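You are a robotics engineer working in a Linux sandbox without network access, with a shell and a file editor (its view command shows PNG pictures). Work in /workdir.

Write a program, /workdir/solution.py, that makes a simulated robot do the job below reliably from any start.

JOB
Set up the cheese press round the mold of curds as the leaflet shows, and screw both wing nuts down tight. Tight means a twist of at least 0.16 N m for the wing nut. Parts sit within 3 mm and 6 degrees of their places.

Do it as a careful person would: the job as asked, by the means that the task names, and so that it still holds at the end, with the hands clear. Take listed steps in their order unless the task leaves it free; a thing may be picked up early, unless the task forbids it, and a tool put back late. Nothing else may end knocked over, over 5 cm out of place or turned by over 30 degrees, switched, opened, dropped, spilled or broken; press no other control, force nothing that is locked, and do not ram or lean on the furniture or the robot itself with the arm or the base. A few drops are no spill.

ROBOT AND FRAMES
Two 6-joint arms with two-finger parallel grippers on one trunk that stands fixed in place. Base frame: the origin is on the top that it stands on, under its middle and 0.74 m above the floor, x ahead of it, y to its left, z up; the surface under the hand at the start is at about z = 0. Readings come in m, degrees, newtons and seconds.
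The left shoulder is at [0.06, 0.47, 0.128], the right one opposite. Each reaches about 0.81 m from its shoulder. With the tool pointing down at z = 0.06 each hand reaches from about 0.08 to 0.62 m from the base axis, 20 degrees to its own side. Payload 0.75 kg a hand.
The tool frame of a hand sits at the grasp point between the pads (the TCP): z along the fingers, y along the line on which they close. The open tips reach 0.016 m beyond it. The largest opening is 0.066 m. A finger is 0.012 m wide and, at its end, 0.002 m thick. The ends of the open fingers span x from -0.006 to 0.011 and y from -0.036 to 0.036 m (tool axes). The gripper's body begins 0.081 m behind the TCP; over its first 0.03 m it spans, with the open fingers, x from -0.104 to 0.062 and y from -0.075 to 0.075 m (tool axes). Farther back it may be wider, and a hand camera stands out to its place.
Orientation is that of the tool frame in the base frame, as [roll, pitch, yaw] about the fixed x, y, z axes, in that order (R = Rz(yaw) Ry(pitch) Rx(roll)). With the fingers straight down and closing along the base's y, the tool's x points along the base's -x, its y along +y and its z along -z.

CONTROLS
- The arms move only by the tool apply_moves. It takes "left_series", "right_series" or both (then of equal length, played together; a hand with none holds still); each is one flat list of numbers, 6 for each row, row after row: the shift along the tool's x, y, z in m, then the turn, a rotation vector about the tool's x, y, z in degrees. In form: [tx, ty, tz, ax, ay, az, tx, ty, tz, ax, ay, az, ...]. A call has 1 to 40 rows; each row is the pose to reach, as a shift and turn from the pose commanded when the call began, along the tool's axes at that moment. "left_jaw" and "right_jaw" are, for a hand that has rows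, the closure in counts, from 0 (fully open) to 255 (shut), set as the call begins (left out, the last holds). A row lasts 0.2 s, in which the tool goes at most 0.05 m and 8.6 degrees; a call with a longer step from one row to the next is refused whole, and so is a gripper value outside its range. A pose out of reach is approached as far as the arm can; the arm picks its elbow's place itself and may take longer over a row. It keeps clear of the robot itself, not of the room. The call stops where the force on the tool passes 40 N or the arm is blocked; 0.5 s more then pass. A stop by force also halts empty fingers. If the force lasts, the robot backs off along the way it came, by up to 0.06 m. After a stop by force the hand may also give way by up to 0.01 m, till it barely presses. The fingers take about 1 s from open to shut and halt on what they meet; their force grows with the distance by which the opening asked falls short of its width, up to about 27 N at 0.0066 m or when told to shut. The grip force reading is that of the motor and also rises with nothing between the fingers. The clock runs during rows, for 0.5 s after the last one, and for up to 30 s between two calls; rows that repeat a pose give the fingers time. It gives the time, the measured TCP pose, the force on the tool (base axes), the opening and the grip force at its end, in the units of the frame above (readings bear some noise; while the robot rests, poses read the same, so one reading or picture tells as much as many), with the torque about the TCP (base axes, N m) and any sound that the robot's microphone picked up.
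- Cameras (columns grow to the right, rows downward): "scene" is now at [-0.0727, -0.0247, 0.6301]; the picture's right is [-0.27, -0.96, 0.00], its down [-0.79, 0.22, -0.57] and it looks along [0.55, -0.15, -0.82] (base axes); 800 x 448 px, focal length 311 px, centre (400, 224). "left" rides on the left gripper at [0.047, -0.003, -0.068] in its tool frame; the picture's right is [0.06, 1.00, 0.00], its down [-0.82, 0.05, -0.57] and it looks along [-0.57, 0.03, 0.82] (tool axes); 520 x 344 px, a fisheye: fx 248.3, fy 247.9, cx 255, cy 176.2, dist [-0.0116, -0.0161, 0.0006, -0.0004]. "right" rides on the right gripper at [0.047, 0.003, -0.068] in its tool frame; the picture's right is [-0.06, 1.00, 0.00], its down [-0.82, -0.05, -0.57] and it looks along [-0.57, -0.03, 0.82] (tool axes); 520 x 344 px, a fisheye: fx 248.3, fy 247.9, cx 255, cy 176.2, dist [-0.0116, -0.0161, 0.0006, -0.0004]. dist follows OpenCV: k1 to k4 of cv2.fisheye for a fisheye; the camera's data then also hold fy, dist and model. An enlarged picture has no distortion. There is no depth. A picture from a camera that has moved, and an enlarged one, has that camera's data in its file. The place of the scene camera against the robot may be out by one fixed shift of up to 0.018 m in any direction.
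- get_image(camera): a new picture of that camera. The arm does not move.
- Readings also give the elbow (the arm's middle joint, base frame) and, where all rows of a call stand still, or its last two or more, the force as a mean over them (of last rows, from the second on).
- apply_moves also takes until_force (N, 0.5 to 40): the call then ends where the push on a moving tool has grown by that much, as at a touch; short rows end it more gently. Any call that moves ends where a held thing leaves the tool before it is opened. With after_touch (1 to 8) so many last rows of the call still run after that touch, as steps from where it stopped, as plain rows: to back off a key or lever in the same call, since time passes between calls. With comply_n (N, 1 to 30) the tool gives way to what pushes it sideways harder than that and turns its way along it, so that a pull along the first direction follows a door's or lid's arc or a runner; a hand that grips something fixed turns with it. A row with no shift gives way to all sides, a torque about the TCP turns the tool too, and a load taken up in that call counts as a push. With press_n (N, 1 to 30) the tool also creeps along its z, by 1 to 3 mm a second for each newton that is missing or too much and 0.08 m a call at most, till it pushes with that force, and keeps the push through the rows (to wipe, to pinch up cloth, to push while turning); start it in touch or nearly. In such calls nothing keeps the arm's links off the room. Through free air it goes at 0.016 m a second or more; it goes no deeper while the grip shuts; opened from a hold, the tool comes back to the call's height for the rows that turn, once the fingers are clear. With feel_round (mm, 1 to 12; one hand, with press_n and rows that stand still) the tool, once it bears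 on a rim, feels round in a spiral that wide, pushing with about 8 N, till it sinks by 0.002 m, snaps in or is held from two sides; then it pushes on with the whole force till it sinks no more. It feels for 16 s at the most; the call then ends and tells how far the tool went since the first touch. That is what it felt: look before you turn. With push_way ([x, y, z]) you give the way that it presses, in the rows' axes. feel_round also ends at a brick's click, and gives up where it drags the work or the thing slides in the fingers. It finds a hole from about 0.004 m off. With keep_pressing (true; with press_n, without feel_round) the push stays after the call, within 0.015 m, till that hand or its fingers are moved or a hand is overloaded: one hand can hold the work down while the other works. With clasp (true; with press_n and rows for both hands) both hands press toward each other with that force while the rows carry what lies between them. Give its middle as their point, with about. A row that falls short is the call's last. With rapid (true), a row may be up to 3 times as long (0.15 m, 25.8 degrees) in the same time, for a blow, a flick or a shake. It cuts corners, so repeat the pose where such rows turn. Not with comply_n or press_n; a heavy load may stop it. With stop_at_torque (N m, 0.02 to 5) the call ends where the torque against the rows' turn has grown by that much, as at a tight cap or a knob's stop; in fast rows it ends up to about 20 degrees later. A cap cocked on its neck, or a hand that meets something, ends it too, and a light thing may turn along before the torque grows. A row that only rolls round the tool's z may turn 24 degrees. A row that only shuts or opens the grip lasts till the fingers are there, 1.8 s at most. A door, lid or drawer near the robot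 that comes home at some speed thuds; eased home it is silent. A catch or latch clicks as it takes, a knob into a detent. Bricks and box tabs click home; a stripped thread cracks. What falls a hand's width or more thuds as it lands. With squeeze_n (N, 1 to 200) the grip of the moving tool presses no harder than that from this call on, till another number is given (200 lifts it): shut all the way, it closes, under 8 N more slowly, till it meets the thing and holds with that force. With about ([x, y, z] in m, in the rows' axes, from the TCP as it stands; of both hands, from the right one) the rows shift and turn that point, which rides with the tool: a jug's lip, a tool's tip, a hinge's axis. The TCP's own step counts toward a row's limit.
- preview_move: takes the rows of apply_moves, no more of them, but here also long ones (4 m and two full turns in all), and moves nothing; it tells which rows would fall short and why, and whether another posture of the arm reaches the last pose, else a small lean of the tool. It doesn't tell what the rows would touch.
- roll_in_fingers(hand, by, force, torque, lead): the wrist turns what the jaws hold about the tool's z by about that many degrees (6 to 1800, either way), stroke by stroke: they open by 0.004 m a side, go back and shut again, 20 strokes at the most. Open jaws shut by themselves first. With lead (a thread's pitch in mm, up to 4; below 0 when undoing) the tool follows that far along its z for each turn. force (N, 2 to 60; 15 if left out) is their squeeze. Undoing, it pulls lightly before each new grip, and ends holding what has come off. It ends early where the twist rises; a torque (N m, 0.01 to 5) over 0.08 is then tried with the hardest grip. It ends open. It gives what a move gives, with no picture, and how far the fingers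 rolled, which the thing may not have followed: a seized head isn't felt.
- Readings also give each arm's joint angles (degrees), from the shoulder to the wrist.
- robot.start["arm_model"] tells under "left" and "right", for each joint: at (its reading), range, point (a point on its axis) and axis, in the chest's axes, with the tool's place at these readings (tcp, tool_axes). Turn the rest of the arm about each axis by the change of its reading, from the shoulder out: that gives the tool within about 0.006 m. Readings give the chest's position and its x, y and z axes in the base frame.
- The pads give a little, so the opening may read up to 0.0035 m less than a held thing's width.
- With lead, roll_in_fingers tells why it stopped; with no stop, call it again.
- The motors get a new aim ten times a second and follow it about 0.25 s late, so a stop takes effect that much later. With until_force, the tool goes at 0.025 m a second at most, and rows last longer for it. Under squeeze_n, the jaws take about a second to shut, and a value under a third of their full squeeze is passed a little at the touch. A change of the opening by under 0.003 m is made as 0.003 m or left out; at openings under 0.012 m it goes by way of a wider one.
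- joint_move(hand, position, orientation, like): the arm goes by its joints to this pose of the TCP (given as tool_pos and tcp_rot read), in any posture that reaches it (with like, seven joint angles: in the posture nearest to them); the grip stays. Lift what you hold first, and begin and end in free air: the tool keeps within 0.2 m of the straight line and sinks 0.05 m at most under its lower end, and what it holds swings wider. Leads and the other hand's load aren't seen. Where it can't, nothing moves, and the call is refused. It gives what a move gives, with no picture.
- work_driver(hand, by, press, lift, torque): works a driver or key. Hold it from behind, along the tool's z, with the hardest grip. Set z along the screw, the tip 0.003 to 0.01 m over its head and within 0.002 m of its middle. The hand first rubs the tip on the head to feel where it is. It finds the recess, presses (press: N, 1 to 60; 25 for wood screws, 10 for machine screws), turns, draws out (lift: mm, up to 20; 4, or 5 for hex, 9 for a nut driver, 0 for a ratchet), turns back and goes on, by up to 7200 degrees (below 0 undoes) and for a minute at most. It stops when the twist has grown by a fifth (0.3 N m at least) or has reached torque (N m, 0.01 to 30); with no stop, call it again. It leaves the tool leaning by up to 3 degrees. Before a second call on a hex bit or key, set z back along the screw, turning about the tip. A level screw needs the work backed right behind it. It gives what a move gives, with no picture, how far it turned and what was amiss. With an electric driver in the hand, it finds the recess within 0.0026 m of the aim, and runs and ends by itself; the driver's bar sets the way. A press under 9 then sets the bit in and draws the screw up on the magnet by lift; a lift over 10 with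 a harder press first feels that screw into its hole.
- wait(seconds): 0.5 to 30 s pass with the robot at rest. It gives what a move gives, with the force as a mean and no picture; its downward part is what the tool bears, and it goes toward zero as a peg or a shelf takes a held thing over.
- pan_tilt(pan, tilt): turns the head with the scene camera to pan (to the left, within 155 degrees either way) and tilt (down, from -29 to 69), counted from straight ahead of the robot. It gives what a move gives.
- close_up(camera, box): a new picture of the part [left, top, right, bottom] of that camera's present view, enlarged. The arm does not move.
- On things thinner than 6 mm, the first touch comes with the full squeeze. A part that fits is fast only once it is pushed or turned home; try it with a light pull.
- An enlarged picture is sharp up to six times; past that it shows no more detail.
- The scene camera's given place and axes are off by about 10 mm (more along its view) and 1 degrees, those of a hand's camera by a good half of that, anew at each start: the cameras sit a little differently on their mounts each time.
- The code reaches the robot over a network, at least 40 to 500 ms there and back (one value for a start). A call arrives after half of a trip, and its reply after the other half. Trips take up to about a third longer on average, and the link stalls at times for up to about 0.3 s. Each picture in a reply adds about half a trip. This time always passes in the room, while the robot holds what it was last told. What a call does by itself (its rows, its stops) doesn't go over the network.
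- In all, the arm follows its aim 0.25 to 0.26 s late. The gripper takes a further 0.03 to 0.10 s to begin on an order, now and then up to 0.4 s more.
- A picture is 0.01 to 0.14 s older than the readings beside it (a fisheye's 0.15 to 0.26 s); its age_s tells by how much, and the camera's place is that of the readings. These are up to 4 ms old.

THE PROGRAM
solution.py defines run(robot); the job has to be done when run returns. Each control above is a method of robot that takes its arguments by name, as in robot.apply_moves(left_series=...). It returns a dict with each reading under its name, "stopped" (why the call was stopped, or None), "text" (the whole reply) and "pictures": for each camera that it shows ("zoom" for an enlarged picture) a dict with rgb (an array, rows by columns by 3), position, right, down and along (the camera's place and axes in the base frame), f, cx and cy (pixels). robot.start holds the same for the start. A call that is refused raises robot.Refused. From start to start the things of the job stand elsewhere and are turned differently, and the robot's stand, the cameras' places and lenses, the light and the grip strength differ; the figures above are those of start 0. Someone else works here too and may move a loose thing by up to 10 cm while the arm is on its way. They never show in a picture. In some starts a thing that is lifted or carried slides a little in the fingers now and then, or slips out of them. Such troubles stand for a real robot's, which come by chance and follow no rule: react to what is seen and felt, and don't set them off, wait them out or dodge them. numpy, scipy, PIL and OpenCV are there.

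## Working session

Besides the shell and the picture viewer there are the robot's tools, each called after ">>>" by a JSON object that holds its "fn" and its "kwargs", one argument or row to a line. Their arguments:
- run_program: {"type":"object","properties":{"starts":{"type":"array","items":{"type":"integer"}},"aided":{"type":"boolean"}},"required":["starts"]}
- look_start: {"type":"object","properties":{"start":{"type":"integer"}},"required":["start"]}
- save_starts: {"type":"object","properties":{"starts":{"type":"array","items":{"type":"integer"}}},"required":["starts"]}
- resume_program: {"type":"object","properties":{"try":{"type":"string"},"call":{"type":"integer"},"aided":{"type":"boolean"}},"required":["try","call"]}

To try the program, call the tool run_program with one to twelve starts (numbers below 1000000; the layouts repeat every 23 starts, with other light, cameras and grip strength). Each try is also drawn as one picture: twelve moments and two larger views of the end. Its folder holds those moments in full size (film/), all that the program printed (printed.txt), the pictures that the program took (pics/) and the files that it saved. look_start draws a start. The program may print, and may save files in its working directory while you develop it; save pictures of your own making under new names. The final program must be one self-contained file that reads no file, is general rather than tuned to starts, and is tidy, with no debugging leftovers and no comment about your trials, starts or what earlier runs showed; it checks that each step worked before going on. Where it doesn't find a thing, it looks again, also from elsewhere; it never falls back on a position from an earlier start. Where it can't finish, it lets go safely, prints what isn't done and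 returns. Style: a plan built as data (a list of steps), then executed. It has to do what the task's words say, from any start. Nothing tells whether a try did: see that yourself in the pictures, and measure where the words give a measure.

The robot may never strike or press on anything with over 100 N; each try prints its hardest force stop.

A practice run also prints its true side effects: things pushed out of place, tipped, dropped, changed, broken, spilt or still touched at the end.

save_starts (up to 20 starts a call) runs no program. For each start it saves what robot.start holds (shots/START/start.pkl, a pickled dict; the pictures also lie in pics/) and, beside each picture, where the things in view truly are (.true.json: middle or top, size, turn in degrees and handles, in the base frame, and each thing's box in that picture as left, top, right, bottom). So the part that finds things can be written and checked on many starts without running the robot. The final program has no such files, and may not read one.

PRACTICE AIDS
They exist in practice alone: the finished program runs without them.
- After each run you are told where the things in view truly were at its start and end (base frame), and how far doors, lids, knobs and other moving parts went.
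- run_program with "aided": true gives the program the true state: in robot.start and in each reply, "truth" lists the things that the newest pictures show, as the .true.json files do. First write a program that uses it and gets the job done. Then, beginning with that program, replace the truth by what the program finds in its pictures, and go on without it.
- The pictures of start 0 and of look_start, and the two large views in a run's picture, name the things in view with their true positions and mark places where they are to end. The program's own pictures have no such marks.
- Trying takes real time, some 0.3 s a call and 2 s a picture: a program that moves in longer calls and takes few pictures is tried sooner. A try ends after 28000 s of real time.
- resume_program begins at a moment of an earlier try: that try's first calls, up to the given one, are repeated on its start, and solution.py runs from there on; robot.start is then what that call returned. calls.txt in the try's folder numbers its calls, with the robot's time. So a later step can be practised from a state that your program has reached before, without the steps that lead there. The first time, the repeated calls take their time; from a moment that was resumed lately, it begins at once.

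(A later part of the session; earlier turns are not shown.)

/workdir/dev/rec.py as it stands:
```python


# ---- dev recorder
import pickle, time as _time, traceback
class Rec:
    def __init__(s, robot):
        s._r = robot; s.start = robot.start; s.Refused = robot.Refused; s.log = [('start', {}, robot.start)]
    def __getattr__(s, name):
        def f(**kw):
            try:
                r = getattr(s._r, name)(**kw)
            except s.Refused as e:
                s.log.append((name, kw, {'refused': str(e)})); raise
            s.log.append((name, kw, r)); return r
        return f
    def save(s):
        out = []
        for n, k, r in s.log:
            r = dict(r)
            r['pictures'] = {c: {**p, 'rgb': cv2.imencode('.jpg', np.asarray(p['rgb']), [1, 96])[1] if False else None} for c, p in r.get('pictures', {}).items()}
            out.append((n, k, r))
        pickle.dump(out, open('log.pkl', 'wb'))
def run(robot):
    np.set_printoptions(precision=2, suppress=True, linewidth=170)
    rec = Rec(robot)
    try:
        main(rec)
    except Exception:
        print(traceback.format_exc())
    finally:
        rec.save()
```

```bash
cd /workdir; cat src/k_plan.py; cat dev/build.py dev/aid.py dev/trace.py
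```

```text
# ---------------------------------------------------------------- mounting a part

SPOTS = [(0.14, 0.0)] + [(x, y * side) for side in (-1, 1) for x, y in (
    (0.14, 0.04), (0.14, 0.08), (0.15, 0.13), (0.27, 0.27), (0.38, 0.3), (0.3, 0.37), (0.37, 0.41))]


def seat(bench, step):
    """The place where a step's part is to rest."""
    base = bench.mounted[step.base] if step.base else BOARD.at(bench.press)
    threaded = step.kind == 'nut'
    level = ROD_TOP if threaded else base.T[2, 3] + step.rest
    middle = base.T if step.rod is None else bench.press @ shift(y=step.rod * ROD_SIDE)
    mouth = base.T[2, 3] + step.mouth if step.rod is None else ROD_TOP
    highest = max(base.skin(0.02)[:, 2].max(), mouth)
    poses = shift(*middle[:2, 3], level) @ turn('z', heading(bench.press) + np.pi / 2) @ np.array(
        TWO_WAYS if step.kind == 'bar' else ROUND)
    if threaded:
        wrist = bench.arms[step.rod < 0].solve(poses @ KINDS['nut'].grips[0].T)[:, 5]
        poses = poses[np.abs(wrist + 90 * DEG) < 45 * DEG]
    return Place(poses, highest - level + 0.015, mouth - level, step.give, threaded)


def seated(body, place, sway):
    """Whether an upright body rests in a place, which may have rocked up or down by sway."""
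    misses = np.array([body.at(T).leads for T in place.poses]) - body.leads
    return (tilt(body.T) < 4.5 * DEG + sway / ROD_SIDE and np.abs(misses[0, :, 2].mean()) < place.give + sway + 2.5 * MM
            and np.linalg.norm(misses[..., :2], axis=-1).max(-1).min() < 2.2 * MM)


def serves(arm, T):
    """Whether an arm reaches a pose from straight above."""
    return np.isfinite(strain(arm, T @ np.array(turns([180], 90)), STANDOFF).min())


def rests(bench, body, attitudes, spots):
    """Poses in which a part may be laid down at those of some spots that are level and free."""
    others = [STAND, *(thing for thing in bench.things(body) if thing.solids is not BOARD.solids)]
    size, poses = np.linalg.norm(body.half), []
    laid = [T @ shift(*-body.middle) for T in attitudes]
    laid = [shift(z=-body.at(T).skin(2 * MM)[:, 2].min()) @ T for T in laid]
    for spot in np.array(spots):
        levels = {bench.level(spot + (size + 8 * MM) * T[:2, 0]) for T in turns([0], 45)}
        middle = np.array([*spot, max(levels)])
        if len(levels) == 1 and min(other.distance(middle[None], 0.2)[0] for other in others) > size + 0.01:
            poses += [shift(*middle) @ T for T in laid]
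    return np.array(poses).reshape(-1, 4, 4)


def toward_arm(bench, poses):
    """Those of some lying poses whose top points to the shoulder of an arm that reaches them."""
    chosen = np.zeros(len(poses), bool)
    for arm in bench.arms:
        ways = (arm.shoulder - poses)[:, :2, 3]
        chosen |= ((unit(ways) * poses[:, :2, 2]).sum(1) > np.cos(25 * DEG)) & (np.linalg.norm(ways, axis=1) < 0.5)
    return poses[chosen]


def next_move(bench, body, place):
    """The move that brings a part to its place, or else stands it up near that, lays it better or shifts it."""
    kind, grips = kind_of(body), kind_of(body).turning or kind_of(body).grips
    arms = [arm for arm in bench.arms if serves(arm, shift(z=0.01) @ place.poses[0])] or bench.arms
    handy = [spot for spot in SPOTS if any(serves(arm, shift(*spot)) for arm in arms)]
    move = best_move(bench, kind.grips, body, place)
    move = move or best_move(bench, grips, body, Place(rests(bench, body, turns(kind.settling, 15), handy)))
    if kind.turning and (not move or (move.place is not place and move.cost > 6)):
        lying = toward_arm(bench, rests(bench, body, turns([90, -90], 15), SPOTS))
        move = best_move(bench, grips, body, Place(lying)) or move
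    move = move or best_move(bench, grips, body, Place(rests(bench, body, ROUND @ pose(body.T[:3, :3]), SPOTS)))
    if not move:
        raise Setback('no grip is free')
    return move


def mount(bench, step):
    """Puts a part in its place, and makes sure that it rests there."""
    for _ in range(8):
        body = bench.locate(step.kind, seat(bench, step).poses[0])
        place = seat(bench, step)
        if seated(body, place, step.sway):
            bench.mounted[step.name] = squared(body, body.T[2, 3] if place.give else place.poses[0, 2, 3])
            bench.forget(body)
            return
        move = next_move(bench, body, place)
        take(bench, move, body)
        insert(bench, move.arm)
        let_go(bench, move.arm)
    raise Setback('the part does not stay in its place')


# ---------------------------------------------------------------- screwing the nuts down

PITCH = 1.25 * MM
HUB = KINDS['nut'].grips[0]._replace(opening=56 * MM)
LAST_ROLL = 170 * DEG
# The twist (N m) that the wrist has to read: the 0.16 asked, with ample room for the friction of its joint.
TIGHT = 0.4


def over_hub(arm, nut):
    """The tool pose on a nut's hub, across its wings, from which the wrist has half a turn to go."""
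    tools = nut.T @ np.array(TWO_WAYS) @ HUB.T
    return tools[np.abs(arm.solve(tools)[:, 5] + 80 * DEG).argmin()]


def find_nut(bench, arm, name):
    """Measures where a nut on its rod stands under the open hand, and how it is turned."""
    nut, others = bench.mounted[name], bench.things(bench.mounted[name])
    views, spread = [arm.look(surroundings(nut, 0.015))], np.array([1.5, 1.5, 0.5, 0.2, 0.2, 10])
    starts = [fitted(nut.at(nut.T @ T), views, spread, (3, 2, 1), others, nut.T) for T in turns([0], 12, yaw_range=180)]
    start = max(starts, key=lambda body: edge_support(body, views, others))
    support, seen = best_fit(start, views, spread, others, start.T)
    if support < 0.4:
        raise Setback(f'the {name} is not seen on its rod')
    bench.mounted[name] = squared(seen, nut.T[2, 3])
    return over_hub(arm, bench.mounted[name])


def reach_nut(bench, arm, name):
    """Brings the open hand down round a nut on its rod."""
    bench.park(but=arm)
    arm.set_gap(HUB.opening)
    bench.travel(arm, arm.solve(shift(z=STANDOFF) @ over_hub(arm, bench.mounted[name])))
    tool = find_nut(bench, arm, name)
    arm.roll(arm.solve(tool)[5] - arm.q[5])
    align(arm, shift(z=STANDOFF) @ tool, FINGER_TIPS, 2 * MM)
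    slide(arm, tool)


def half_turn(bench, arm, name, step):
    """Takes a nut by its hub and gives it half a turn, in steps. Returns the twist at which it halted, if it did."""
    back = arm.solve(over_hub(arm, bench.mounted[name]))[5] - arm.q[5]
    if abs(back) > 10 * DEG:
        arm.roll(back)
    align(arm, find_nut(bench, arm, name), FINGER_TIPS, 1.0 * MM)
    arm.set_gap(0)
    if abs(arm.gap - HUB.width + 1.5 * MM) > 3 * MM:
        raise Setback(f'the fingers missed the {name}')
    nut, before, twist = bench.mounted[name], arm.q[5], 0.0
    if arm.roll(min(np.pi, LAST_ROLL - before), step, stop_at_torque=0.18):
        last = min(arm.q[5] + 45 * DEG, LAST_ROLL)
        while twist < TIGHT and arm.q[5] < last and not arm.roll(2.5 * DEG):
            twist = arm.twist
    turned = arm.q[5] - before
    bench.mounted[name] = nut.at(nut.T @ shift(z=-PITCH * turned / (2 * np.pi)) @ turn('z', -turned))
    arm.send(arm.q[None], free=False)
    arm.set_gap(HUB.opening)
    return twist


def screw(bench, step):
    """Turns a nut down till it is a gap above its collar or, with no gap, till it is tight on it."""
    arm, collar = bench.arms[step.rod < 0], bench.mounted[step.collar]

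    def gap():
        return bench.mounted[step.nut].T[2, 3] - collar.T[2, 3] - 2 * collar.middle[2]

    reach_nut(bench, arm, step.nut)
    for _ in range(30):
        twist = half_turn(bench, arm, step.nut, 22 * DEG if gap() > 1.5 * MM else 8 * DEG)
        if twist > TIGHT or gap() < (step.gap or -3 * MM):
            break
    slide(arm, shift(z=STANDOFF) @ arm.T)
    if not step.gap:
        nut = bench.inspect(bench.mounted[step.nut])
        if nut:
            bench.mounted[step.nut] = squared(nut, nut.T[2, 3])
        if not nut or twist < TIGHT or abs(gap()) > 3.5 * MM:
            raise Setback(f'the {step.nut} is not tight on its collar')
        print(f'The {step.nut} bore a twist of {twist:.2f} N m.')


# ---------------------------------------------------------------- the job

Mount = collections.namedtuple('Mount', 'name kind base rest mouth rod give sway', defaults=(None, None, 0.0, 0.0))
Screw = collections.namedtuple('Screw', 'name nut collar rod gap')
Look = collections.namedtuple('Look', 'name method')
ACTIONS = {Look: lambda bench, step: step.method(bench), Mount: mount, Screw: screw}
PLAN = [
    Look('calibrating the arms', Bench.calibrate),
    Look('finding the parts', Bench.survey),
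    Mount('drip pan', 'pan', None, SLAB[2], SLAB[2] + 14 * MM),
    Mount('mold', 'mold', 'drip pan', 4 * MM, 10 * MM),
    Mount('follower', 'follower', 'mold', 52 * MM, 85 * MM, give=10 * MM),
    Mount('pusher', 'pusher', 'follower', 10 * MM, 32 * MM),
    Mount('cross bar', 'bar', 'pusher', 50 * MM, rod=0),
    Mount('right collar', 'collar', 'cross bar', 20 * MM, rod=-1, sway=8 * MM),
    Mount('left collar', 'collar', 'cross bar', 20 * MM, rod=1, sway=8 * MM),
    Mount('right wing nut', 'nut', 'right collar', None, rod=-1, give=5 * MM),
    Mount('left wing nut', 'nut', 'left collar', None, rod=1, give=5 * MM),
    Screw('running the left wing nut down', 'left wing nut', 'left collar', 1, 1.2 * MM),
    Screw('tightening the right wing nut', 'right wing nut', 'right collar', -1, None),
    Screw('tightening the left wing nut', 'left wing nut', 'left collar', 1, None),
]
TRIES = 12


def clear_hands(bench):
    """Sets down what the hands hold and raises them well above everything."""
    for arm in bench.arms:
        if arm.load:
            put_back(bench, arm)
        elif arm.grips:
            arm.set_gap(arm.gap + 14 * MM)
        with contextlib.suppress(Setback):
            rise_by(arm, 0.26 - arm.T[2, 3])


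def recover(bench):
    """Frees the hands after a setback and looks at everything anew."""
    clear_hands(bench)
    if bench.boards:
        bench.survey()


def finish(bench):
    clear_hands(bench)
    bench.park()


def persist(bench, name, action):
    """Tries an action again and again till it works. Returns whether it did."""
    for attempt in range(TRIES):
        try:
            if attempt:
                recover(bench)
            action()
            return True
        except (Setback, ValueError, bench.robot.Refused) as setback:
            print(f'Setback with {name}: {setback}')
    return False


def run(robot):
    bench, steps = Bench(robot), list(PLAN)
    while steps and persist(bench, steps[0].name, lambda: ACTIONS[type(steps[0])](bench, steps[0])):
        steps.pop(0)
    persist(bench, 'clearing the hands', lambda: finish(bench))
    print('Not done: ' + ', '.join(step.name for step in steps) if steps else 'The press is set up and tight.')
import sys,glob
def source(): return ''.join(open(f).read() for f in sorted(glob.glob('/workdir/src/*.py')))
if __name__=='__main__':
    s=source()
    if len(sys.argv)>1:
        s=s.replace('def run(robot)','def main(robot)')+open('/workdir/dev/rec.py').read()
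        for f in sys.argv[1:]:
            if ':' in f:
                import pickle,base64
                run,name=f.split(':'); st=pickle.load(open(f'/workdir/runs/{run}/states.pkl','rb'))[name]; print('resume at call',pickle.loads(st)['calls'])
                s+=f'\nSTATE={base64.b64encode(st)!r}\nFROM={name!r}\n'
            elif f!='rec': s+='\n'+open(f).read()
    open('/workdir/solution.py','w').write(s); compile(s,'solution.py','exec'); print(len(s.splitlines()),'lines')
U6=np.array([MM]*3+[DEG]*3)
def truth_of(b,r=None):
    r=r or b.robot.get_image(camera='scene')
    return r['truth']
def frame_of(b):
    cy=round(b.press[1,3]/0.05)*0.05
    return b.press@shift(-0.305,-cy)
def keep(views,name='views.pkl'):
    pickle.dump([(tag,dict(rgb=v.raw,f=v.f,cx=v.centre[0]+.5,cy=v.centre[1]+.5),v.T,hand) for tag,v,hand in views],open(name,'wb'))
_vi=View.__init__
def _init(s,p,T,*a): _vi(s,p,T,*a); s.raw=np.asarray(p['rgb'],np.uint8)
View.__init__=_init

# ---- dev tracing
import os
_T=dict(n=0,views=[],b=None,F=None)
def _calls(): return len(_T['b'].robot.log)-1 if _T['b'] else 0
_tf=open('trace.txt','w')
def _say(*a): print(f'[{_calls()}]',*a,file=_tf,flush=True)
_print=print
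def print(*a,**k): _print(*a,**k) if k or not str(a[0]).startswith('Setback') else None
def _kind(body): return next((k for k,v in KINDS.items() if v.shape.solids is body.solids),'?')
def _truth(body):
    for n,k,r in _T['b'].robot.log[::-1][:3]:
        if r.get('truth'):
            c=[carry(_T.setdefault('F0',frame_of(_T['b'])),t['centre'])-body.centre for t in r['truth'] if _kind(body) in t['name']]
            if c: return 'err '+str(-min(c,key=np.linalg.norm)/MM)
    return ''
def _pic(tag,view,bodies,others=()):
    im=view.raw.copy()
    for b,col in [(b,(0,255,0)) for b in bodies]:
        P,_=b.outline(view.eye,7/view.scale(b.centre),[o for o in (*others,*view.screens) if o.solids is not b.solids])
        for u in view.project(P):
            if abs(u).max()<5000: cv2.circle(im,tuple(np.round(u*16).astype(int).tolist()),14,col,-1,cv2.LINE_AA,4)
    _T['n']+=1; cv2.imwrite(f"v{_T['n']:03d}_{_calls()}_{tag}.jpg",im[...,::-1])
def _pk(b): return (_kind(b) if _kind(b)!='?' else next((k for k in('PRESS','BOARD','PEGS','HAND') if globals()[k].solids is b.solids),'fingers'),b.T,b.half)
def _keep(tag,views,body,others,**k):
    _T['views'].append(dict(tag=tag,call=_calls(),body=_pk(body),others=[_pk(o) for o in others],truth=_T['b'].robot.log[-1][2].get('truth'),F=frame_of(_T['b']),
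        views=[(dict(jpg=cv2.imencode('.jpg',v.raw,[1,97])[1],f=v.f,cx=v.centre[0]+.5,cy=v.centre[1]+.5),v.T,[_pk(o) for o in v.screens],v.white) for v in views],**k))
def _wrap(holder,name):
    def deco(f):
        old=holder[name] if isinstance(holder,dict) else getattr(holder,name)
        new=lambda *a,**k:f(old,*a,**k)
        holder.__setitem__(name,new) if isinstance(holder,dict) else setattr(holder,name,new)
    return deco
G=globals()
@_wrap(Bench,'__init__')
def _(old,s,r):
    _T['b']=s; old(s,r)
    if 'STATE' in G:
        restored(r,s)
        while PLAN[0].name!=FROM: PLAN.pop(0)
    if 'LAST' in G:
        while PLAN[-1].name!=LAST: PLAN.pop()
@_wrap(Arm,'look')
def _(old,s,p): _T['arm']=s; _T['view']=old(s,p); return _T['view']
@_wrap(Setback,'__init__')
def _(old,s,*a): old(s,*a); _say('SETBACK',*a,[f.name for f in traceback.extract_stack()[-9:-2] if f.name not in('_','<lambda>')])
@_wrap(Bench,'find_loose')
def _(old,s,names,views):
    t=_time.process_time(); r=old(s,names,views); _say('found',len(views),'views',round(_time.process_time()-t),'s',{k:[(b.centre/MM).round().astype(int).tolist() for b in v] for k,v in s.loose.items() if v and k in names})
    if _T.setdefault('sv',0) or len(views)>2:
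        for v in views: _pic('survey',v,sum(s.loose.values(),[]))
    _T['sv']+=1
@_wrap(Bench,'follow_press')
def _(old,s):
    p=s.press; _T.setdefault('F0',frame_of(s)); old(s)
    if p is not s.press: _say('PRESS MOVED',difference(s.press,p)/UNITS)
@_wrap(G,'adjust_arm')
def _(old,arm,press,sights):
    r=old(arm,press,sights)
    if len(sights)>=9: _say('calib',arm.side,len(sights),f'{r:.2f}',arm.offsets/DEG)
    return r
@_wrap(G,'recognised')
def _(old,kind,views,guess,others):
    s,b=old(kind,views,guess,others); _say(' seen',_kind(b),f'{s:.2f}',b.centre/MM,f'tilt {tilt(b.T)/DEG:.1f} roll {np.arcsin(b.T[2,0])/DEG:.0f}',_truth(b))
    for v in views: _pic('seen_'+_kind(b),v,[b],others)
    _keep('seen',views,guess,others,result=b.T); return s,b
@_wrap(G,'best_fit')
def _(old,body,views,spread,others,P):
    s,b=old(body,views,spread,others,P)
    if spread[0]==3.5: return s,b
    if _T['arm'].load or s<0.6: _say('  held',_kind(b),f'{s:.2f}',(difference(inverse(P)@b.T@inverse(body.T)@P,np.eye(4))/UNITS).round(1),f'gap {_T["arm"].gap/MM:.1f}',_truth(b))
    for view in views: _pic('held_'+_kind(b),view,[b],others)
    _keep('held',views,body,others,result=b.T,tool=P,held=True); return s,b
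@_wrap(G,'check_unmoved')
def _(old,bench,arm,body,guess):
    try: old(bench,arm,body,guess)
    except Setback: _pic('moved_'+_kind(body),_T['view'],[body],bench.things(guess)); _say('  ',_truth(body)); raise
    finally: _keep('unmoved',[_T['view']],body,bench.things(guess),tool=arm.T)
@_wrap(G,'best_move')
def _(old,bench,grips,body,place):
    t=_time.process_time(); m=old(bench,grips,body,place); t=round(_time.process_time()-t,1)
    if not m: _say(' no move',t); return m
    ln=lambda T:round(np.arccos(-T[2,2])/DEG)
    _say(' move',m.arm.side,f'cost {m.cost:.2f} width {m.grip.width/MM:.0f} open {m.grip.opening/MM:.0f} gripcost {m.grip.cost:.2f} lean',ln(m.body.T@m.grip.T),ln(m.goal@m.grip.T),'to',m.goal[:3,3]/MM,round(tilt(m.goal)/DEG),t,'s','G:'+('scoop' if m.grip.sink else 'tips' if m.grip.width>.02 else 'wing' if abs(carry(m.grip.T,[0,0,TIP])[0])>.009 else 'hub') if _kind(body)=='nut' else ''); return m
@_wrap(G,'lower')
def _(old,arm,start,level,*a):
    p=(arm.T@arm.load.T)[:3,3]; h=old(arm,start,level,*a); _say('  lowered',(p/MM).round(1),'->',((arm.T@arm.load.T)[:3,3]/MM).round(1),f'left {h/MM:.1f}',arm.readings[arm.side+'_ft_force'],_truth(arm.carried()[0])); return h
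@_wrap(G,'start_thread')
def _(old,arm):
    z=arm.T[2,3]; r=old(arm); _say('  thread',r,f'dz {(arm.T[2,3]-z)/MM:.1f}',arm.force,f'gap {arm.gap/MM:.1f}',_truth(arm.carried()[0])); return r
@_wrap(G,'half_turn')
def _(old,bench,arm,name,*a):
    c=_calls(); r=old(bench,arm,name,*a); L=[x[2] for x in bench.robot.log[c:] if 'stop_at_torque' in x[1]][-1]
    if L['stopped'] or np.linalg.norm(L[arm.side+'_ft_force'])>12: _say('  turn',arm.side,f'twist {r:.2f} z {bench.mounted[name].T[2,3]/MM:.1f} calls {_calls()-c}',L[arm.side+'_ft_force'],_truth(bench.mounted[name]),(L['stopped'] or '')[:60])
    return r
@_wrap(G,'align')
def _(old,arm,T,points,tol,*a):
    c=_calls(); r=old(arm,T,points,tol,*a)
    if _calls()-c>5: _say('  align',_calls()-c,'calls',(difference(arm.T,T)/UNITS).round(1))
    return r
def checkpoint(bench,name):
    _say('STEP',name,'t',max(a.readings['clock'] for a in bench.arms))
    def arm(a):
        d={k:v for k,v in a.__dict__.items() if k not in('robot','readings','given','friction','load','lens','move')}
        d['lens']={**a.lens,'rgb':a.lens['rgb'].shape}
        return d,copy.deepcopy(a.friction.__dict__),(a.given.shoulder,a.given.links),a.load and _pk(a.load)
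    o=bench.overview
    if not o: return
    rest={k:v for k,v in bench.__dict__.items() if k not in('mistaken','robot','arms','overview','boards','loose','mounted')}
    _T.setdefault('states',{})[name]=pickle.dumps(dict(calls=_calls()+_T.get('before',0),rest=rest,over=(o.T,o.f,o.centre,o.size,o.white),boards=[_pk(b) for b in bench.boards],
        loose={k:[b.T for b in v] for k,v in bench.loose.items()},mounted={k:_pk(b) for k,b in bench.mounted.items()},arms=[arm(a) for a in bench.arms]))
def _unpk(p): return (KINDS[p[0]].shape if p[0] in KINDS else G[p[0]]).at(p[1])
def restored(robot,b):
    import base64
    S=pickle.loads(base64.b64decode(STATE));  b.mistaken=[]; b.__dict__.update(S['rest']); r=robot.wait(seconds=0.5); _T['before']=S['calls']
    o=b.overview=View.__new__(View); o.T,o.f,o.centre,o.size,o.white=S['over']; o.screens=()
    b.boards=[_unpk(p) for p in S['boards']]; b.loose={k:[KINDS[k].shape.at(T) for T in v] for k,v in S['loose'].items()}; b.mounted={k:_unpk(p) for k,p in S['mounted'].items()}; b.arms=[]
    for d,f,g,l in S['arms']:
        a=Arm.__new__(Arm); a.__dict__.update(d); a.robot,a.readings,a.given,a.friction,a.load=robot,r,Linkage(*g),Friction(),l and _unpk(l)
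        a.move=None; a.friction.__dict__.update(f); a.lens['rgb']=np.zeros(a.lens['rgb']); b.arms.append(a)
    return b
@_wrap(G,'persist')
def _(old,bench,name,action):
    checkpoint(bench,name); return old(bench,name,action)
@_wrap(Rec,'save')
def _(old,s):
    old(s); pickle.dump(_T['views'],open('views.pkl','wb')); pickle.dump(_T.get('states'),open('states.pkl','wb')); print('cpu',round(_time.process_time()))
```

```bash
cd /workdir; python3 dev/build.py dev/aid.py dev/trace.py; cp -r src /tmp/src_bak6
```

```text
2044 lines
```

>>> {"fn": "run_program", "kwargs": {
  "starts": [5,14,17,3,8,15,18,10,19,12,6,7],
  "aided": true
}}

```text
start 5: the program ran to its end; ended at 2047 s after 903 calls; force stops 0; side effects: none; picture: runs/034_start5/film.png
truly, at the start (base frame, m): drip pan middle [0.222, 0.24, 0.021], turned -84.0 degrees; cheese mold middle [0.426, 0.333, 0.053], turned -64.0 degrees; follower disc middle [0.339, -0.317, 0.026], turned 84.0 degrees; pusher block middle [0.342, -0.541, 0.021], turned -7.0 degrees; cross bar middle [0.461, -0.447, 0.02], turned 101.0 degrees; thrust collar middle [0.188, -0.32, 0.017], turned 99.0 degrees; thrust collar middle [0.187, -0.378, 0.017], turned 39.0 degrees; wing nut middle [0.279, -0.452, 0.019], turned -88.0 degrees; wing nut middle [0.233, -0.295, 0.019], turned 60.0 degrees; blue peg board middle [0.348, -0.358, 0.009], turned -94.0 degrees; blue cutting board middle [0.326, 0.291, 0.005], turned -95.0 degrees
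truly, at the end (base frame, m): drip pan middle [0.306, -0.05, 0.044], turned -68.0 degrees; cheese mold middle [0.306, -0.05, 0.079], turned -108.0 degrees; follower disc middle [0.307, -0.05, 0.105], turned 113.0 degrees; pusher block middle [0.307, -0.05, 0.124], turned 76.0 degrees; cross bar middle [0.306, -0.05, 0.159], turned 90.0 degrees; thrust collar middle [0.305, 0.05, 0.176], turned 135.0 degrees; thrust collar middle [0.305, -0.15, 0.176], turned 59.0 degrees; wing nut middle [0.305, 0.05, 0.195], turned 40.0 degrees; wing nut middle [0.305, -0.15, 0.195], turned -121.0 degrees; blue peg board middle [0.349, -0.358, 0.009], turned -94.0 degrees; blue cutting board middle [0.326, 0.291, 0.005], turned -95.0 degrees
The right wing nut bore a twist of 0.54 N m.
The left wing nut bore a twist of 0.53 N m.
The press is set up and tight.
cpu 348

start 14: the program ran to its end; ended at 1732 s after 813 calls; force stops 0; side effects: none; picture: runs/034_start14/film.png
truly, at the start (base frame, m): drip pan middle [0.235, 0.285, 0.021], turned -74.0 degrees; cheese mold middle [0.443, 0.248, 0.053], turned -33.0 degrees; follower disc middle [0.312, -0.251, 0.026], turned -58.0 degrees; pusher block middle [0.387, -0.421, 0.035], turned 4.0 degrees; cross bar middle [0.455, -0.355, 0.02], turned -90.0 degrees; thrust collar middle [0.293, -0.4, 0.017], turned 89.0 degrees; thrust collar middle [0.196, -0.354, 0.017], turned -155.0 degrees; wing nut middle [0.179, -0.262, 0.01], turned -103.0 degrees; wing nut middle [0.224, -0.508, 0.009], turned 28.0 degrees; blue cutting board middle [0.308, 0.249, 0.005], turned -96.0 degrees; blue peg board middle [0.355, -0.355, 0.009], turned -90.0 degrees
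truly, at the end (base frame, m): drip pan middle [0.305, -0.052, 0.044], turned -143.0 degrees; cheese mold middle [0.305, -0.053, 0.079], turned -95.0 degrees; follower disc middle [0.305, -0.054, 0.105], turned -21.0 degrees; pusher block middle [0.305, -0.054, 0.124], turned 65.0 degrees; cross bar middle [0.306, -0.051, 0.159], turned -91.0 degrees; thrust collar middle [0.304, -0.152, 0.176], turned 117.0 degrees; thrust collar middle [0.307, 0.048, 0.176], turned -6.0 degrees; wing nut middle [0.308, 0.048, 0.195], turned 119.0 degrees; wing nut middle [0.304, -0.152, 0.195], turned 127.0 degrees; blue peg board middle [0.355, -0.355, 0.009], turned -90.0 degrees; blue cutting board middle [0.308, 0.249, 0.005], turned -96.0 degrees
The right wing nut bore a twist of 0.44 N m.
The left wing nut bore a twist of 0.41 N m.
The press is set up and tight.
cpu 334

start 17: the program ran to its end; ended at 1576 s after 793 calls; force stops 0; side effects: none; picture: runs/034_start17/film.png
truly, at the start (base frame, m): drip pan middle [0.249, 0.386, 0.021], turned 129.0 degrees; cheese mold middle [0.446, 0.31, 0.053], turned -13.0 degrees; follower disc middle [0.333, -0.285, 0.026], turned -53.0 degrees; pusher block middle [0.363, -0.438, 0.021], turned -167.0 degrees; cross bar middle [0.45, -0.214, 0.02], turned -86.0 degrees; thrust collar middle [0.148, -0.381, 0.007], turned 95.0 degrees; thrust collar middle [0.181, -0.296, 0.012], turned -96.0 degrees; wing nut middle [0.232, -0.188, 0.019], turned 10.0 degrees; wing nut middle [0.157, -0.157, 0.009], turned -142.0 degrees; cheese press base middle [0.305, 0.05, 0.095], turned -90.0 degrees; blue peg board middle [0.355, -0.255, 0.009], turned -90.0 degrees; cheese press leaflet middle [0.638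, 0.083, 0.133], turned -91.0 degrees; blue cutting board middle [0.346, 0.385, 0.005], turned -88.0 degrees
truly, at the end (base frame, m): drip pan middle [0.306, 0.049, 0.044], turned 96.0 degrees; cheese mold middle [0.305, 0.048, 0.079], turned -64.0 degrees; follower disc middle [0.306, 0.048, 0.105], turned -13.0 degrees; pusher block middle [0.305, 0.048, 0.124], turned -117.0 degrees; cross bar middle [0.305, 0.051, 0.159], turned -90.0 degrees; thrust collar middle [0.304, -0.05, 0.176], turned 6.0 degrees; thrust collar middle [0.304, 0.15, 0.176], turned -151.0 degrees; wing nut middle [0.305, 0.15, 0.195], turned 49.0 degrees; wing nut middle [0.305, -0.05, 0.195], turned 164.0 degrees; blue cutting board middle [0.346, 0.385, 0.005], turned -88.0 degrees; blue peg board middle [0.355, -0.255, 0.009], turned -90.0 degrees
The right wing nut bore a twist of 0.42 N m.
The left wing nut bore a twist of 0.42 N m.
The press is set up and tight.
cpu 317

start 3: the program ran to its end; ended at 1878 s after 1028 calls; force stops 0; side effects: none; picture: runs/034_start3/film.png
truly, at the start (base frame, m): drip pan middle [0.197, 0.323, 0.021], turned 103.0 degrees; cheese mold middle [0.487, 0.349, 0.053], turned 167.0 degrees; follower disc middle [0.34, -0.19, 0.026], turned -90.0 degrees; pusher block middle [0.326, -0.363, 0.035], turned 103.0 degrees; cross bar middle [0.474, -0.207, 0.02], turned 69.0 degrees; thrust collar middle [0.155, -0.31, 0.007], turned 103.0 degrees; thrust collar middle [0.168, -0.132, 0.01], turned -86.0 degrees; wing nut middle [0.138, -0.135, 0.009], turned 62.0 degrees; wing nut middle [0.175, -0.39, 0.009], turned 148.0 degrees; cheese press base middle [0.305, 0.05, 0.095], turned -90.0 degrees; blue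 peg board middle [0.355, -0.255, 0.009], turned -90.0 degrees; cheese press leaflet middle [0.645, 0.05, 0.133], turned -90.0 degrees; blue cutting board middle [0.345, 0.347, 0.005], turned -84.0 degrees
truly, at the end (base frame, m): drip pan middle [0.306, 0.049, 0.044], turned 142.0 degrees; cheese mold middle [0.307, 0.049, 0.079], turned 126.0 degrees; follower disc middle [0.307, 0.05, 0.105], turned -66.0 degrees; pusher block middle [0.307, 0.05, 0.124], turned 161.0 degrees; cross bar middle [0.306, 0.051, 0.159], turned 90.0 degrees; thrust collar middle [0.305, -0.05, 0.176], turned 103.0 degrees; thrust collar middle [0.305, 0.15, 0.176], turned -20.0 degrees; wing nut middle [0.305, -0.05, 0.195], turned -19.0 degrees; wing nut middle [0.305, 0.15, 0.195], turned 129.0 degrees; blue cutting board middle [0.345, 0.347, 0.005], turned -84.0 degrees; blue peg board middle [0.355, -0.255, 0.009], turned -90.0 degrees
The right wing nut bore a twist of 0.54 N m.
The left wing nut bore a twist of 0.47 N m.
The press is set up and tight.
cpu 382

start 8: the program ran to its end; ended at 1550 s after 939 calls; force stops 0; side effects: none; picture: runs/034_start8/film.png
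truly, at the start (base frame, m): drip pan middle [0.194, 0.172, 0.021], turned -87.0 degrees; cheese mold middle [0.441, 0.299, 0.053], turned -83.0 degrees; follower disc middle [0.363, -0.33, 0.026], turned -19.0 degrees; pusher block middle [0.393, -0.43, 0.035], turned 25.0 degrees; cross bar middle [0.455, -0.373, 0.02], turned -93.0 degrees; thrust collar middle [0.143, -0.319, 0.007], turned -121.0 degrees; thrust collar middle [0.208, -0.441, 0.017], turned 124.0 degrees; wing nut middle [0.217, -0.324, 0.019], turned 137.0 degrees; wing nut middle [0.172, -0.381, 0.009], turned 143.0 degrees; blue cutting board middle [0.32, 0.237, 0.005], turned -89.0 degrees; blue peg board middle [0.355, -0.369, 0.009], turned -93.0 degrees
truly, at the end (base frame, m): drip pan middle [0.306, -0.049, 0.044], turned -75.0 degrees; cheese mold middle [0.306, -0.05, 0.079], turned -120.0 degrees; follower disc middle [0.306, -0.049, 0.105], turned 22.0 degrees; pusher block middle [0.307, -0.049, 0.124], turned 82.0 degrees; cross bar middle [0.305, -0.049, 0.159], turned -90.0 degrees; thrust collar middle [0.305, -0.15, 0.176], turned -139.0 degrees; thrust collar middle [0.305, 0.05, 0.176], turned 39.0 degrees; wing nut middle [0.305, -0.15, 0.195], turned 151.0 degrees; wing nut middle [0.305, 0.05, 0.195], turned 43.0 degrees; blue peg board middle [0.355, -0.369, 0.009], turned -93.0 degrees; blue cutting board middle [0.32, 0.237, 0.005], turned -89.0 degrees
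The right wing nut bore a twist of 0.58 N m.
The left wing nut bore a twist of 0.42 N m.
The press is set up and tight.
cpu 358

start 15: the program ran to its end; ended at 1255 s after 648 calls; force stops 0; side effects: none; picture: runs/034_start15/film.png
truly, at the start (base frame, m): drip pan middle [0.21, 0.279, 0.021], turned 83.0 degrees; cheese mold middle [0.407, 0.313, 0.053], turned 72.0 degrees; follower disc middle [0.334, -0.277, 0.026], turned -108.0 degrees; pusher block middle [0.399, -0.419, 0.035], turned -121.0 degrees; cross bar middle [0.455, -0.303, 0.02], turned -86.0 degrees; thrust collar middle [0.149, -0.237, 0.007], turned -165.0 degrees; thrust collar middle [0.211, -0.431, 0.017], turned -4.0 degrees; wing nut middle [0.243, -0.309, 0.019], turned -90.0 degrees; wing nut middle [0.283, -0.402, 0.019], turned -86.0 degrees; blue peg board middle [0.355, -0.309, 0.009], turned -86.0 degrees; blue cutting board middle [0.366, 0.35, 0.005], turned -90.0 degrees
truly, at the end (base frame, m): drip pan middle [0.305, 0.0, 0.044], turned 40.0 degrees; cheese mold middle [0.305, 0.0, 0.079], turned 38.0 degrees; follower disc middle [0.305, 0.0, 0.105], turned -78.0 degrees; pusher block middle [0.305, 0.001, 0.124], turned -38.0 degrees; cross bar middle [0.305, 0.0, 0.159], turned -90.0 degrees; thrust collar middle [0.304, -0.1, 0.176], turned -174.0 degrees; thrust collar middle [0.305, 0.1, 0.176], turned -155.0 degrees; wing nut middle [0.305, 0.1, 0.195], turned 39.0 degrees; wing nut middle [0.305, -0.1, 0.195], turned 165.0 degrees; blue cutting board middle [0.366, 0.35, 0.005], turned -90.0 degrees; blue peg board middle [0.355, -0.309, 0.009], turned -86.0 degrees
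The right wing nut bore a twist of 0.51 N m.
The left wing nut bore a twist of 0.48 N m.
The press is set up and tight.
cpu 261

start 18: the program ran to its end; ended at 1332 s after 730 calls; force stops 0; side effects: none; picture: runs/034_start18/film.png
truly, at the start (base frame, m): drip pan middle [0.184, 0.299, 0.021], turned -59.0 degrees; cheese mold middle [0.457, 0.395, 0.053], turned 65.0 degrees; follower disc middle [0.343, -0.216, 0.026], turned -105.0 degrees; pusher block middle [0.355, -0.338, 0.035], turned -119.0 degrees; cross bar middle [0.433, -0.235, 0.02], turned -91.0 degrees; thrust collar middle [0.254, -0.241, 0.017], turned -73.0 degrees; thrust collar middle [0.216, -0.32, 0.017], turned 165.0 degrees; wing nut middle [0.156, -0.302, 0.009], turned 116.0 degrees; wing nut middle [0.215, -0.393, 0.011], turned 180.0 degrees; blue cutting board middle [0.345, 0.353, 0.005], turned -88.0 degrees; blue peg board middle [0.333, -0.234, 0.009], turned -91.0 degrees
truly, at the end (base frame, m): drip pan middle [0.304, 0.049, 0.044], turned -90.0 degrees; cheese mold middle [0.304, 0.048, 0.079], turned 16.0 degrees; follower disc middle [0.304, 0.048, 0.105], turned -78.0 degrees; pusher block middle [0.304, 0.048, 0.124], turned -57.0 degrees; cross bar middle [0.305, 0.049, 0.159], turned -90.0 degrees; thrust collar middle [0.305, -0.05, 0.176], turned -114.0 degrees; thrust collar middle [0.305, 0.15, 0.176], turned -128.0 degrees; wing nut middle [0.305, 0.15, 0.195], turned 49.0 degrees; wing nut middle [0.305, -0.05, 0.195], turned 86.0 degrees; blue cutting board middle [0.345, 0.353, 0.005], turned -88.0 degrees; blue peg board middle [0.333, -0.234, 0.009], turned -91.0 degrees
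The right wing nut bore a twist of 0.48 N m.
The left wing nut bore a twist of 0.55 N m.
The press is set up and tight.
cpu 278

start 10: the program ran to its end; ended at 1511 s after 697 calls; force stops 0; side effects: none; picture: runs/034_start10/film.png
truly, at the start (base frame, m): drip pan middle [0.19, 0.308, 0.021], turned 154.0 degrees; cheese mold middle [0.363, 0.296, 0.053], turned -109.0 degrees; follower disc middle [0.427, -0.255, 0.026], turned -171.0 degrees; pusher block middle [0.396, -0.435, 0.035], turned -23.0 degrees; cross bar middle [0.461, -0.369, 0.02], turned 0.0 degrees; thrust collar middle [0.242, -0.35, 0.017], turned 15.0 degrees; thrust collar middle [0.146, -0.203, 0.007], turned 47.0 degrees; wing nut middle [0.174, -0.313, 0.009], turned 92.0 degrees; wing nut middle [0.174, -0.385, 0.009], turned -137.0 degrees; cheese press base middle [0.305, 0.0, 0.095], turned -90.0 degrees; blue peg board middle [0.354, -0.322, 0.009], turned -88.0 degrees; cheese press leaflet middle [0.645, 0.0, 0.133], turned -90.0 degrees; blue cutting board middle [0.354, 0.329, 0.005], turned -90.0 degrees
truly, at the end (base frame, m): drip pan middle [0.304, 0.0, 0.044], turned 99.0 degrees; cheese mold middle [0.305, 0.0, 0.079], turned -131.0 degrees; follower disc middle [0.306, 0.001, 0.105], turned 174.0 degrees; pusher block middle [0.306, 0.002, 0.124], turned 5.0 degrees; cross bar middle [0.305, 0.0, 0.159], turned 90.0 degrees; thrust collar middle [0.305, -0.1, 0.176], turned 54.0 degrees; thrust collar middle [0.304, 0.1, 0.176], turned 126.0 degrees; wing nut middle [0.305, 0.1, 0.195], turned -140.0 degrees; wing nut middle [0.305, -0.1, 0.195], turned 178.0 degrees; blue cutting board middle [0.354, 0.329, 0.005], turned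 -90.0 degrees; blue peg board middle [0.354, -0.322, 0.009], turned -88.0 degrees
The right wing nut bore a twist of 0.49 N m.
The left wing nut bore a twist of 0.48 N m.
The press is set up and tight.
cpu 332

start 19: the program ran to its end; ended at 1728 s after 801 calls; force stops 0; side effects: none; picture: runs/034_start19/film.png
truly, at the start (base frame, m): drip pan middle [0.196, 0.29, 0.021], turned 19.0 degrees; cheese mold middle [0.456, 0.393, 0.053], turned 167.0 degrees; follower disc middle [0.328, -0.192, 0.026], turned -88.0 degrees; pusher block middle [0.271, -0.426, 0.021], turned 173.0 degrees; cross bar middle [0.445, -0.253, 0.02], turned -88.0 degrees; thrust collar middle [0.194, -0.284, 0.017], turned 31.0 degrees; thrust collar middle [0.185, -0.368, 0.017], turned 73.0 degrees; wing nut middle [0.238, -0.409, 0.012], turned 114.0 degrees; wing nut middle [0.232, -0.204, 0.019], turned -91.0 degrees; blue peg board middle [0.345, -0.256, 0.009], turned -88.0 degrees; blue cutting board middle [0.343, 0.333, 0.005], turned -90.0 degrees
truly, at the end (base frame, m): drip pan middle [0.306, 0.049, 0.044], turned -7.0 degrees; cheese mold middle [0.306, 0.048, 0.079], turned 121.0 degrees; follower disc middle [0.307, 0.049, 0.105], turned -68.0 degrees; pusher block middle [0.306, 0.048, 0.124], turned 134.0 degrees; cross bar middle [0.305, 0.05, 0.159], turned -90.0 degrees; thrust collar middle [0.305, -0.05, 0.176], turned 41.0 degrees; thrust collar middle [0.305, 0.15, 0.176], turned 135.0 degrees; wing nut middle [0.305, 0.15, 0.195], turned 71.0 degrees; wing nut middle [0.305, -0.05, 0.195], turned 160.0 degrees; blue cutting board middle [0.343, 0.333, 0.005], turned -90.0 degrees; blue peg board middle [0.345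, -0.256, 0.009], turned -88.0 degrees
The right wing nut bore a twist of 0.53 N m.
The left wing nut bore a twist of 0.45 N m.
The press is set up and tight.
cpu 333

start 12: the program ran to its end; ended at 1546 s after 811 calls; force stops 0; side effects: none; picture: runs/034_start12/film.png
truly, at the start (base frame, m): drip pan middle [0.214, 0.316, 0.021], turned 141.0 degrees; cheese mold middle [0.468, 0.365, 0.053], turned 21.0 degrees; follower disc middle [0.307, -0.393, 0.026], turned -87.0 degrees; pusher block middle [0.329, -0.279, 0.035], turned -54.0 degrees; cross bar middle [0.431, -0.383, 0.02], turned 70.0 degrees; thrust collar middle [0.29, -0.105, 0.012], turned -125.0 degrees; thrust collar middle [0.177, -0.403, 0.007], turned -29.0 degrees; wing nut middle [0.14, -0.335, 0.009], turned 86.0 degrees; wing nut middle [0.222, -0.163, 0.019], turned -43.0 degrees; blue peg board middle [0.355, -0.255, 0.009], turned -90.0 degrees; blue cutting board middle [0.347, 0.347, 0.005], turned -89.0 degrees
truly, at the end (base frame, m): drip pan middle [0.306, 0.049, 0.044], turned 164.0 degrees; cheese mold middle [0.306, 0.049, 0.079], turned -30.0 degrees; follower disc middle [0.306, 0.05, 0.105], turned -13.0 degrees; pusher block middle [0.307, 0.051, 0.124], turned -26.0 degrees; cross bar middle [0.304, 0.051, 0.159], turned 90.0 degrees; thrust collar middle [0.305, 0.15, 0.176], turned -83.0 degrees; thrust collar middle [0.305, -0.05, 0.176], turned -94.0 degrees; wing nut middle [0.305, 0.15, 0.195], turned 98.0 degrees; wing nut middle [0.305, -0.05, 0.195], turned 174.0 degrees; blue cutting board middle [0.347, 0.347, 0.005], turned -89.0 degrees; blue peg board middle [0.355, -0.255, 0.009], turned -90.0 degrees
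The right wing nut bore a twist of 0.49 N m.
The left wing nut bore a twist of 0.49 N m.
The press is set up and tight.
cpu 366

start 6: the program ran to its end; ended at 1296 s after 712 calls; force stops 0; side effects: none; picture: runs/034_start6/film.png
truly, at the start (base frame, m): drip pan middle [0.181, 0.232, 0.021], turned 117.0 degrees; cheese mold middle [0.415, 0.24, 0.053], turned -14.0 degrees; follower disc middle [0.339, -0.28, 0.026], turned -167.0 degrees; pusher block middle [0.355, -0.495, 0.035], turned -44.0 degrees; cross bar middle [0.465, -0.312, 0.02], turned -110.0 degrees; thrust collar middle [0.254, -0.3, 0.017], turned 170.0 degrees; thrust collar middle [0.247, -0.486, 0.017], turned -91.0 degrees; wing nut middle [0.174, -0.227, 0.009], turned -36.0 degrees; wing nut middle [0.161, -0.329, 0.009], turned -83.0 degrees; blue peg board middle [0.363, -0.363, 0.009], turned -91.0 degrees; blue cutting board middle [0.35, 0.236, 0.005], turned -89.0 degrees; cheese press base middle [0.305, -0.05, 0.095], turned -90.0 degrees
truly, at the end (base frame, m): drip pan middle [0.303, -0.05, 0.044], turned -162.0 degrees; cheese mold middle [0.303, -0.05, 0.079], turned -48.0 degrees; follower disc middle [0.303, -0.05, 0.105], turned -145.0 degrees; pusher block middle [0.302, -0.05, 0.124], turned 19.0 degrees; cross bar middle [0.306, -0.051, 0.159], turned -90.0 degrees; thrust collar middle [0.306, 0.05, 0.176], turned 150.0 degrees; thrust collar middle [0.305, -0.151, 0.176], turned -30.0 degrees; wing nut middle [0.305, -0.15, 0.195], turned 151.0 degrees; wing nut middle [0.305, 0.05, 0.195], turned 43.0 degrees; blue peg board middle [0.363, -0.363, 0.009], turned -91.0 degrees; blue cutting board middle [0.35, 0.236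, 0.005], turned -89.0 degrees
The right wing nut bore a twist of 0.53 N m.
The left wing nut bore a twist of 0.41 N m.
The press is set up and tight.
cpu 280

start 7: the program ran to its end; ended at 1398 s after 748 calls; force stops 0; side effects: none; picture: runs/034_start7/film.png
truly, at the start (base frame, m): drip pan middle [0.24, 0.402, 0.021], turned -7.0 degrees; cheese mold middle [0.409, 0.419, 0.053], turned -47.0 degrees; follower disc middle [0.311, -0.199, 0.026], turned 162.0 degrees; pusher block middle [0.41, -0.358, 0.035], turned -136.0 degrees; cross bar middle [0.469, -0.179, 0.02], turned 102.0 degrees; thrust collar middle [0.226, -0.218, 0.017], turned 85.0 degrees; thrust collar middle [0.277, -0.303, 0.017], turned 36.0 degrees; wing nut middle [0.207, -0.382, 0.019], turned -79.0 degrees; wing nut middle [0.163, -0.313, 0.009], turned 32.0 degrees; cheese press base middle [0.305, 0.05, 0.095], turned -90.0 degrees; blue peg board middle [0.355, -0.255, 0.009], turned -90.0 degrees; cheese press leaflet middle [0.644, 0.055, 0.133], turned -90.0 degrees; blue cutting board middle [0.332, 0.373, 0.005], turned -96.0 degrees
truly, at the end (base frame, m): drip pan middle [0.306, 0.05, 0.044], turned -79.0 degrees; cheese mold middle [0.307, 0.05, 0.079], turned -94.0 degrees; follower disc middle [0.307, 0.051, 0.105], turned -175.0 degrees; pusher block middle [0.308, 0.051, 0.124], turned -102.0 degrees; cross bar middle [0.305, 0.051, 0.159], turned 90.0 degrees; thrust collar middle [0.305, 0.15, 0.176], turned 171.0 degrees; thrust collar middle [0.305, -0.05, 0.176], turned 68.0 degrees; wing nut middle [0.305, 0.15, 0.195], turned 51.0 degrees; wing nut middle [0.305, -0.05, 0.195], turned -20.0 degrees; blue cutting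 board middle [0.332, 0.373, 0.005], turned -96.0 degrees; blue peg board middle [0.355, -0.255, 0.009], turned -90.0 degrees
The right wing nut bore a twist of 0.51 N m.
The left wing nut bore a twist of 0.49 N m.
The press is set up and tight.
cpu 314
```

```bash
cd /workdir; grep -E "SETBACK" runs/034_*/trace.txt | cut -c1-220
```

```text
runs/034_start10/trace.txt:[139] SETBACK the part has been moved ['persist', 'mount', 'take', 'check_unmoved']
runs/034_start10/trace.txt:[158] SETBACK the right arm was stopped: stopped in row 8 (right hand): the held thing left the tool; the commanded pose is now the measured one ['persist', 'mount', 'insert', 'travel']
runs/034_start12/trace.txt:[114] SETBACK the left arm was stopped: stopped in row 8 (left hand): the held thing left the tool; the commanded pose is now the measured one ['persist', 'mount', 'insert', 'travel']
runs/034_start12/trace.txt:[261] SETBACK the right hand is held back ['persist', 'mount', 'insert', 'align']
runs/034_start12/trace.txt:[307] SETBACK the part has been moved ['persist', 'mount', 'take', 'check_unmoved']
runs/034_start14/trace.txt:[239] SETBACK the right arm was stopped: stopped in row 6 (right hand): the held thing left the tool; the commanded pose is now the measured one ['persist', 'mount', 'insert', 'travel']
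runs/034_start17/trace.txt:[68] SETBACK the part has been moved ['persist', 'mount', 'take', 'check_unmoved']
runs/034_start17/trace.txt:[161] SETBACK the part sits too crookedly in the fingers ['persist', 'mount', 'insert', 'goal_for']
runs/034_start18/trace.txt:[417] SETBACK the right arm was stopped: stopped in row 7 (right hand): the held thing left the tool; the commanded pose is now the measured one ['persist', 'mount', 'take', 'lift', 'rise_by', 
runs/034_start19/trace.txt:[457] SETBACK the right arm was stopped: stopped in row 7 (right hand): the held thing left the tool; the commanded pose is now the measured one ['persist', 'mount', 'take', 'lift', 'rise_by', 
runs/034_start3/trace.txt:[427] SETBACK no grip is free ['main', 'persist', 'mount', 'next_move']
runs/034_start3/trace.txt:[551] SETBACK no grip is free ['main', 'persist', 'mount', 'next_move']
runs/034_start3/trace.txt:[621] SETBACK no grip is free ['main', 'persist', 'mount', 'next_move']
runs/034_start3/trace.txt:[691] SETBACK no grip is free ['main', 'persist', 'mount', 'next_move']
runs/034_start5/trace.txt:[78] SETBACK the left arm was stopped: stopped in row 7 (left hand): the held thing left the tool; the commanded pose is now the measured one ['persist', 'mount', 'insert', 'travel']
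runs/034_start5/trace.txt:[422] SETBACK the part does not go into its place ['main', 'persist', 'mount', 'insert']
runs/034_start5/trace.txt:[489] SETBACK the part sits too crookedly in the fingers ['persist', 'mount', 'insert', 'goal_for']
runs/034_start8/trace.txt:[565] SETBACK no grip is free ['main', 'persist', 'mount', 'next_move']
runs/034_start8/trace.txt:[700] SETBACK the left arm was stopped: stopped in row 6 (left hand): the held thing left the tool; the commanded pose is now the measured one ['persist', 'mount', 'take', 'lift', 'rise_by', 'sl
```

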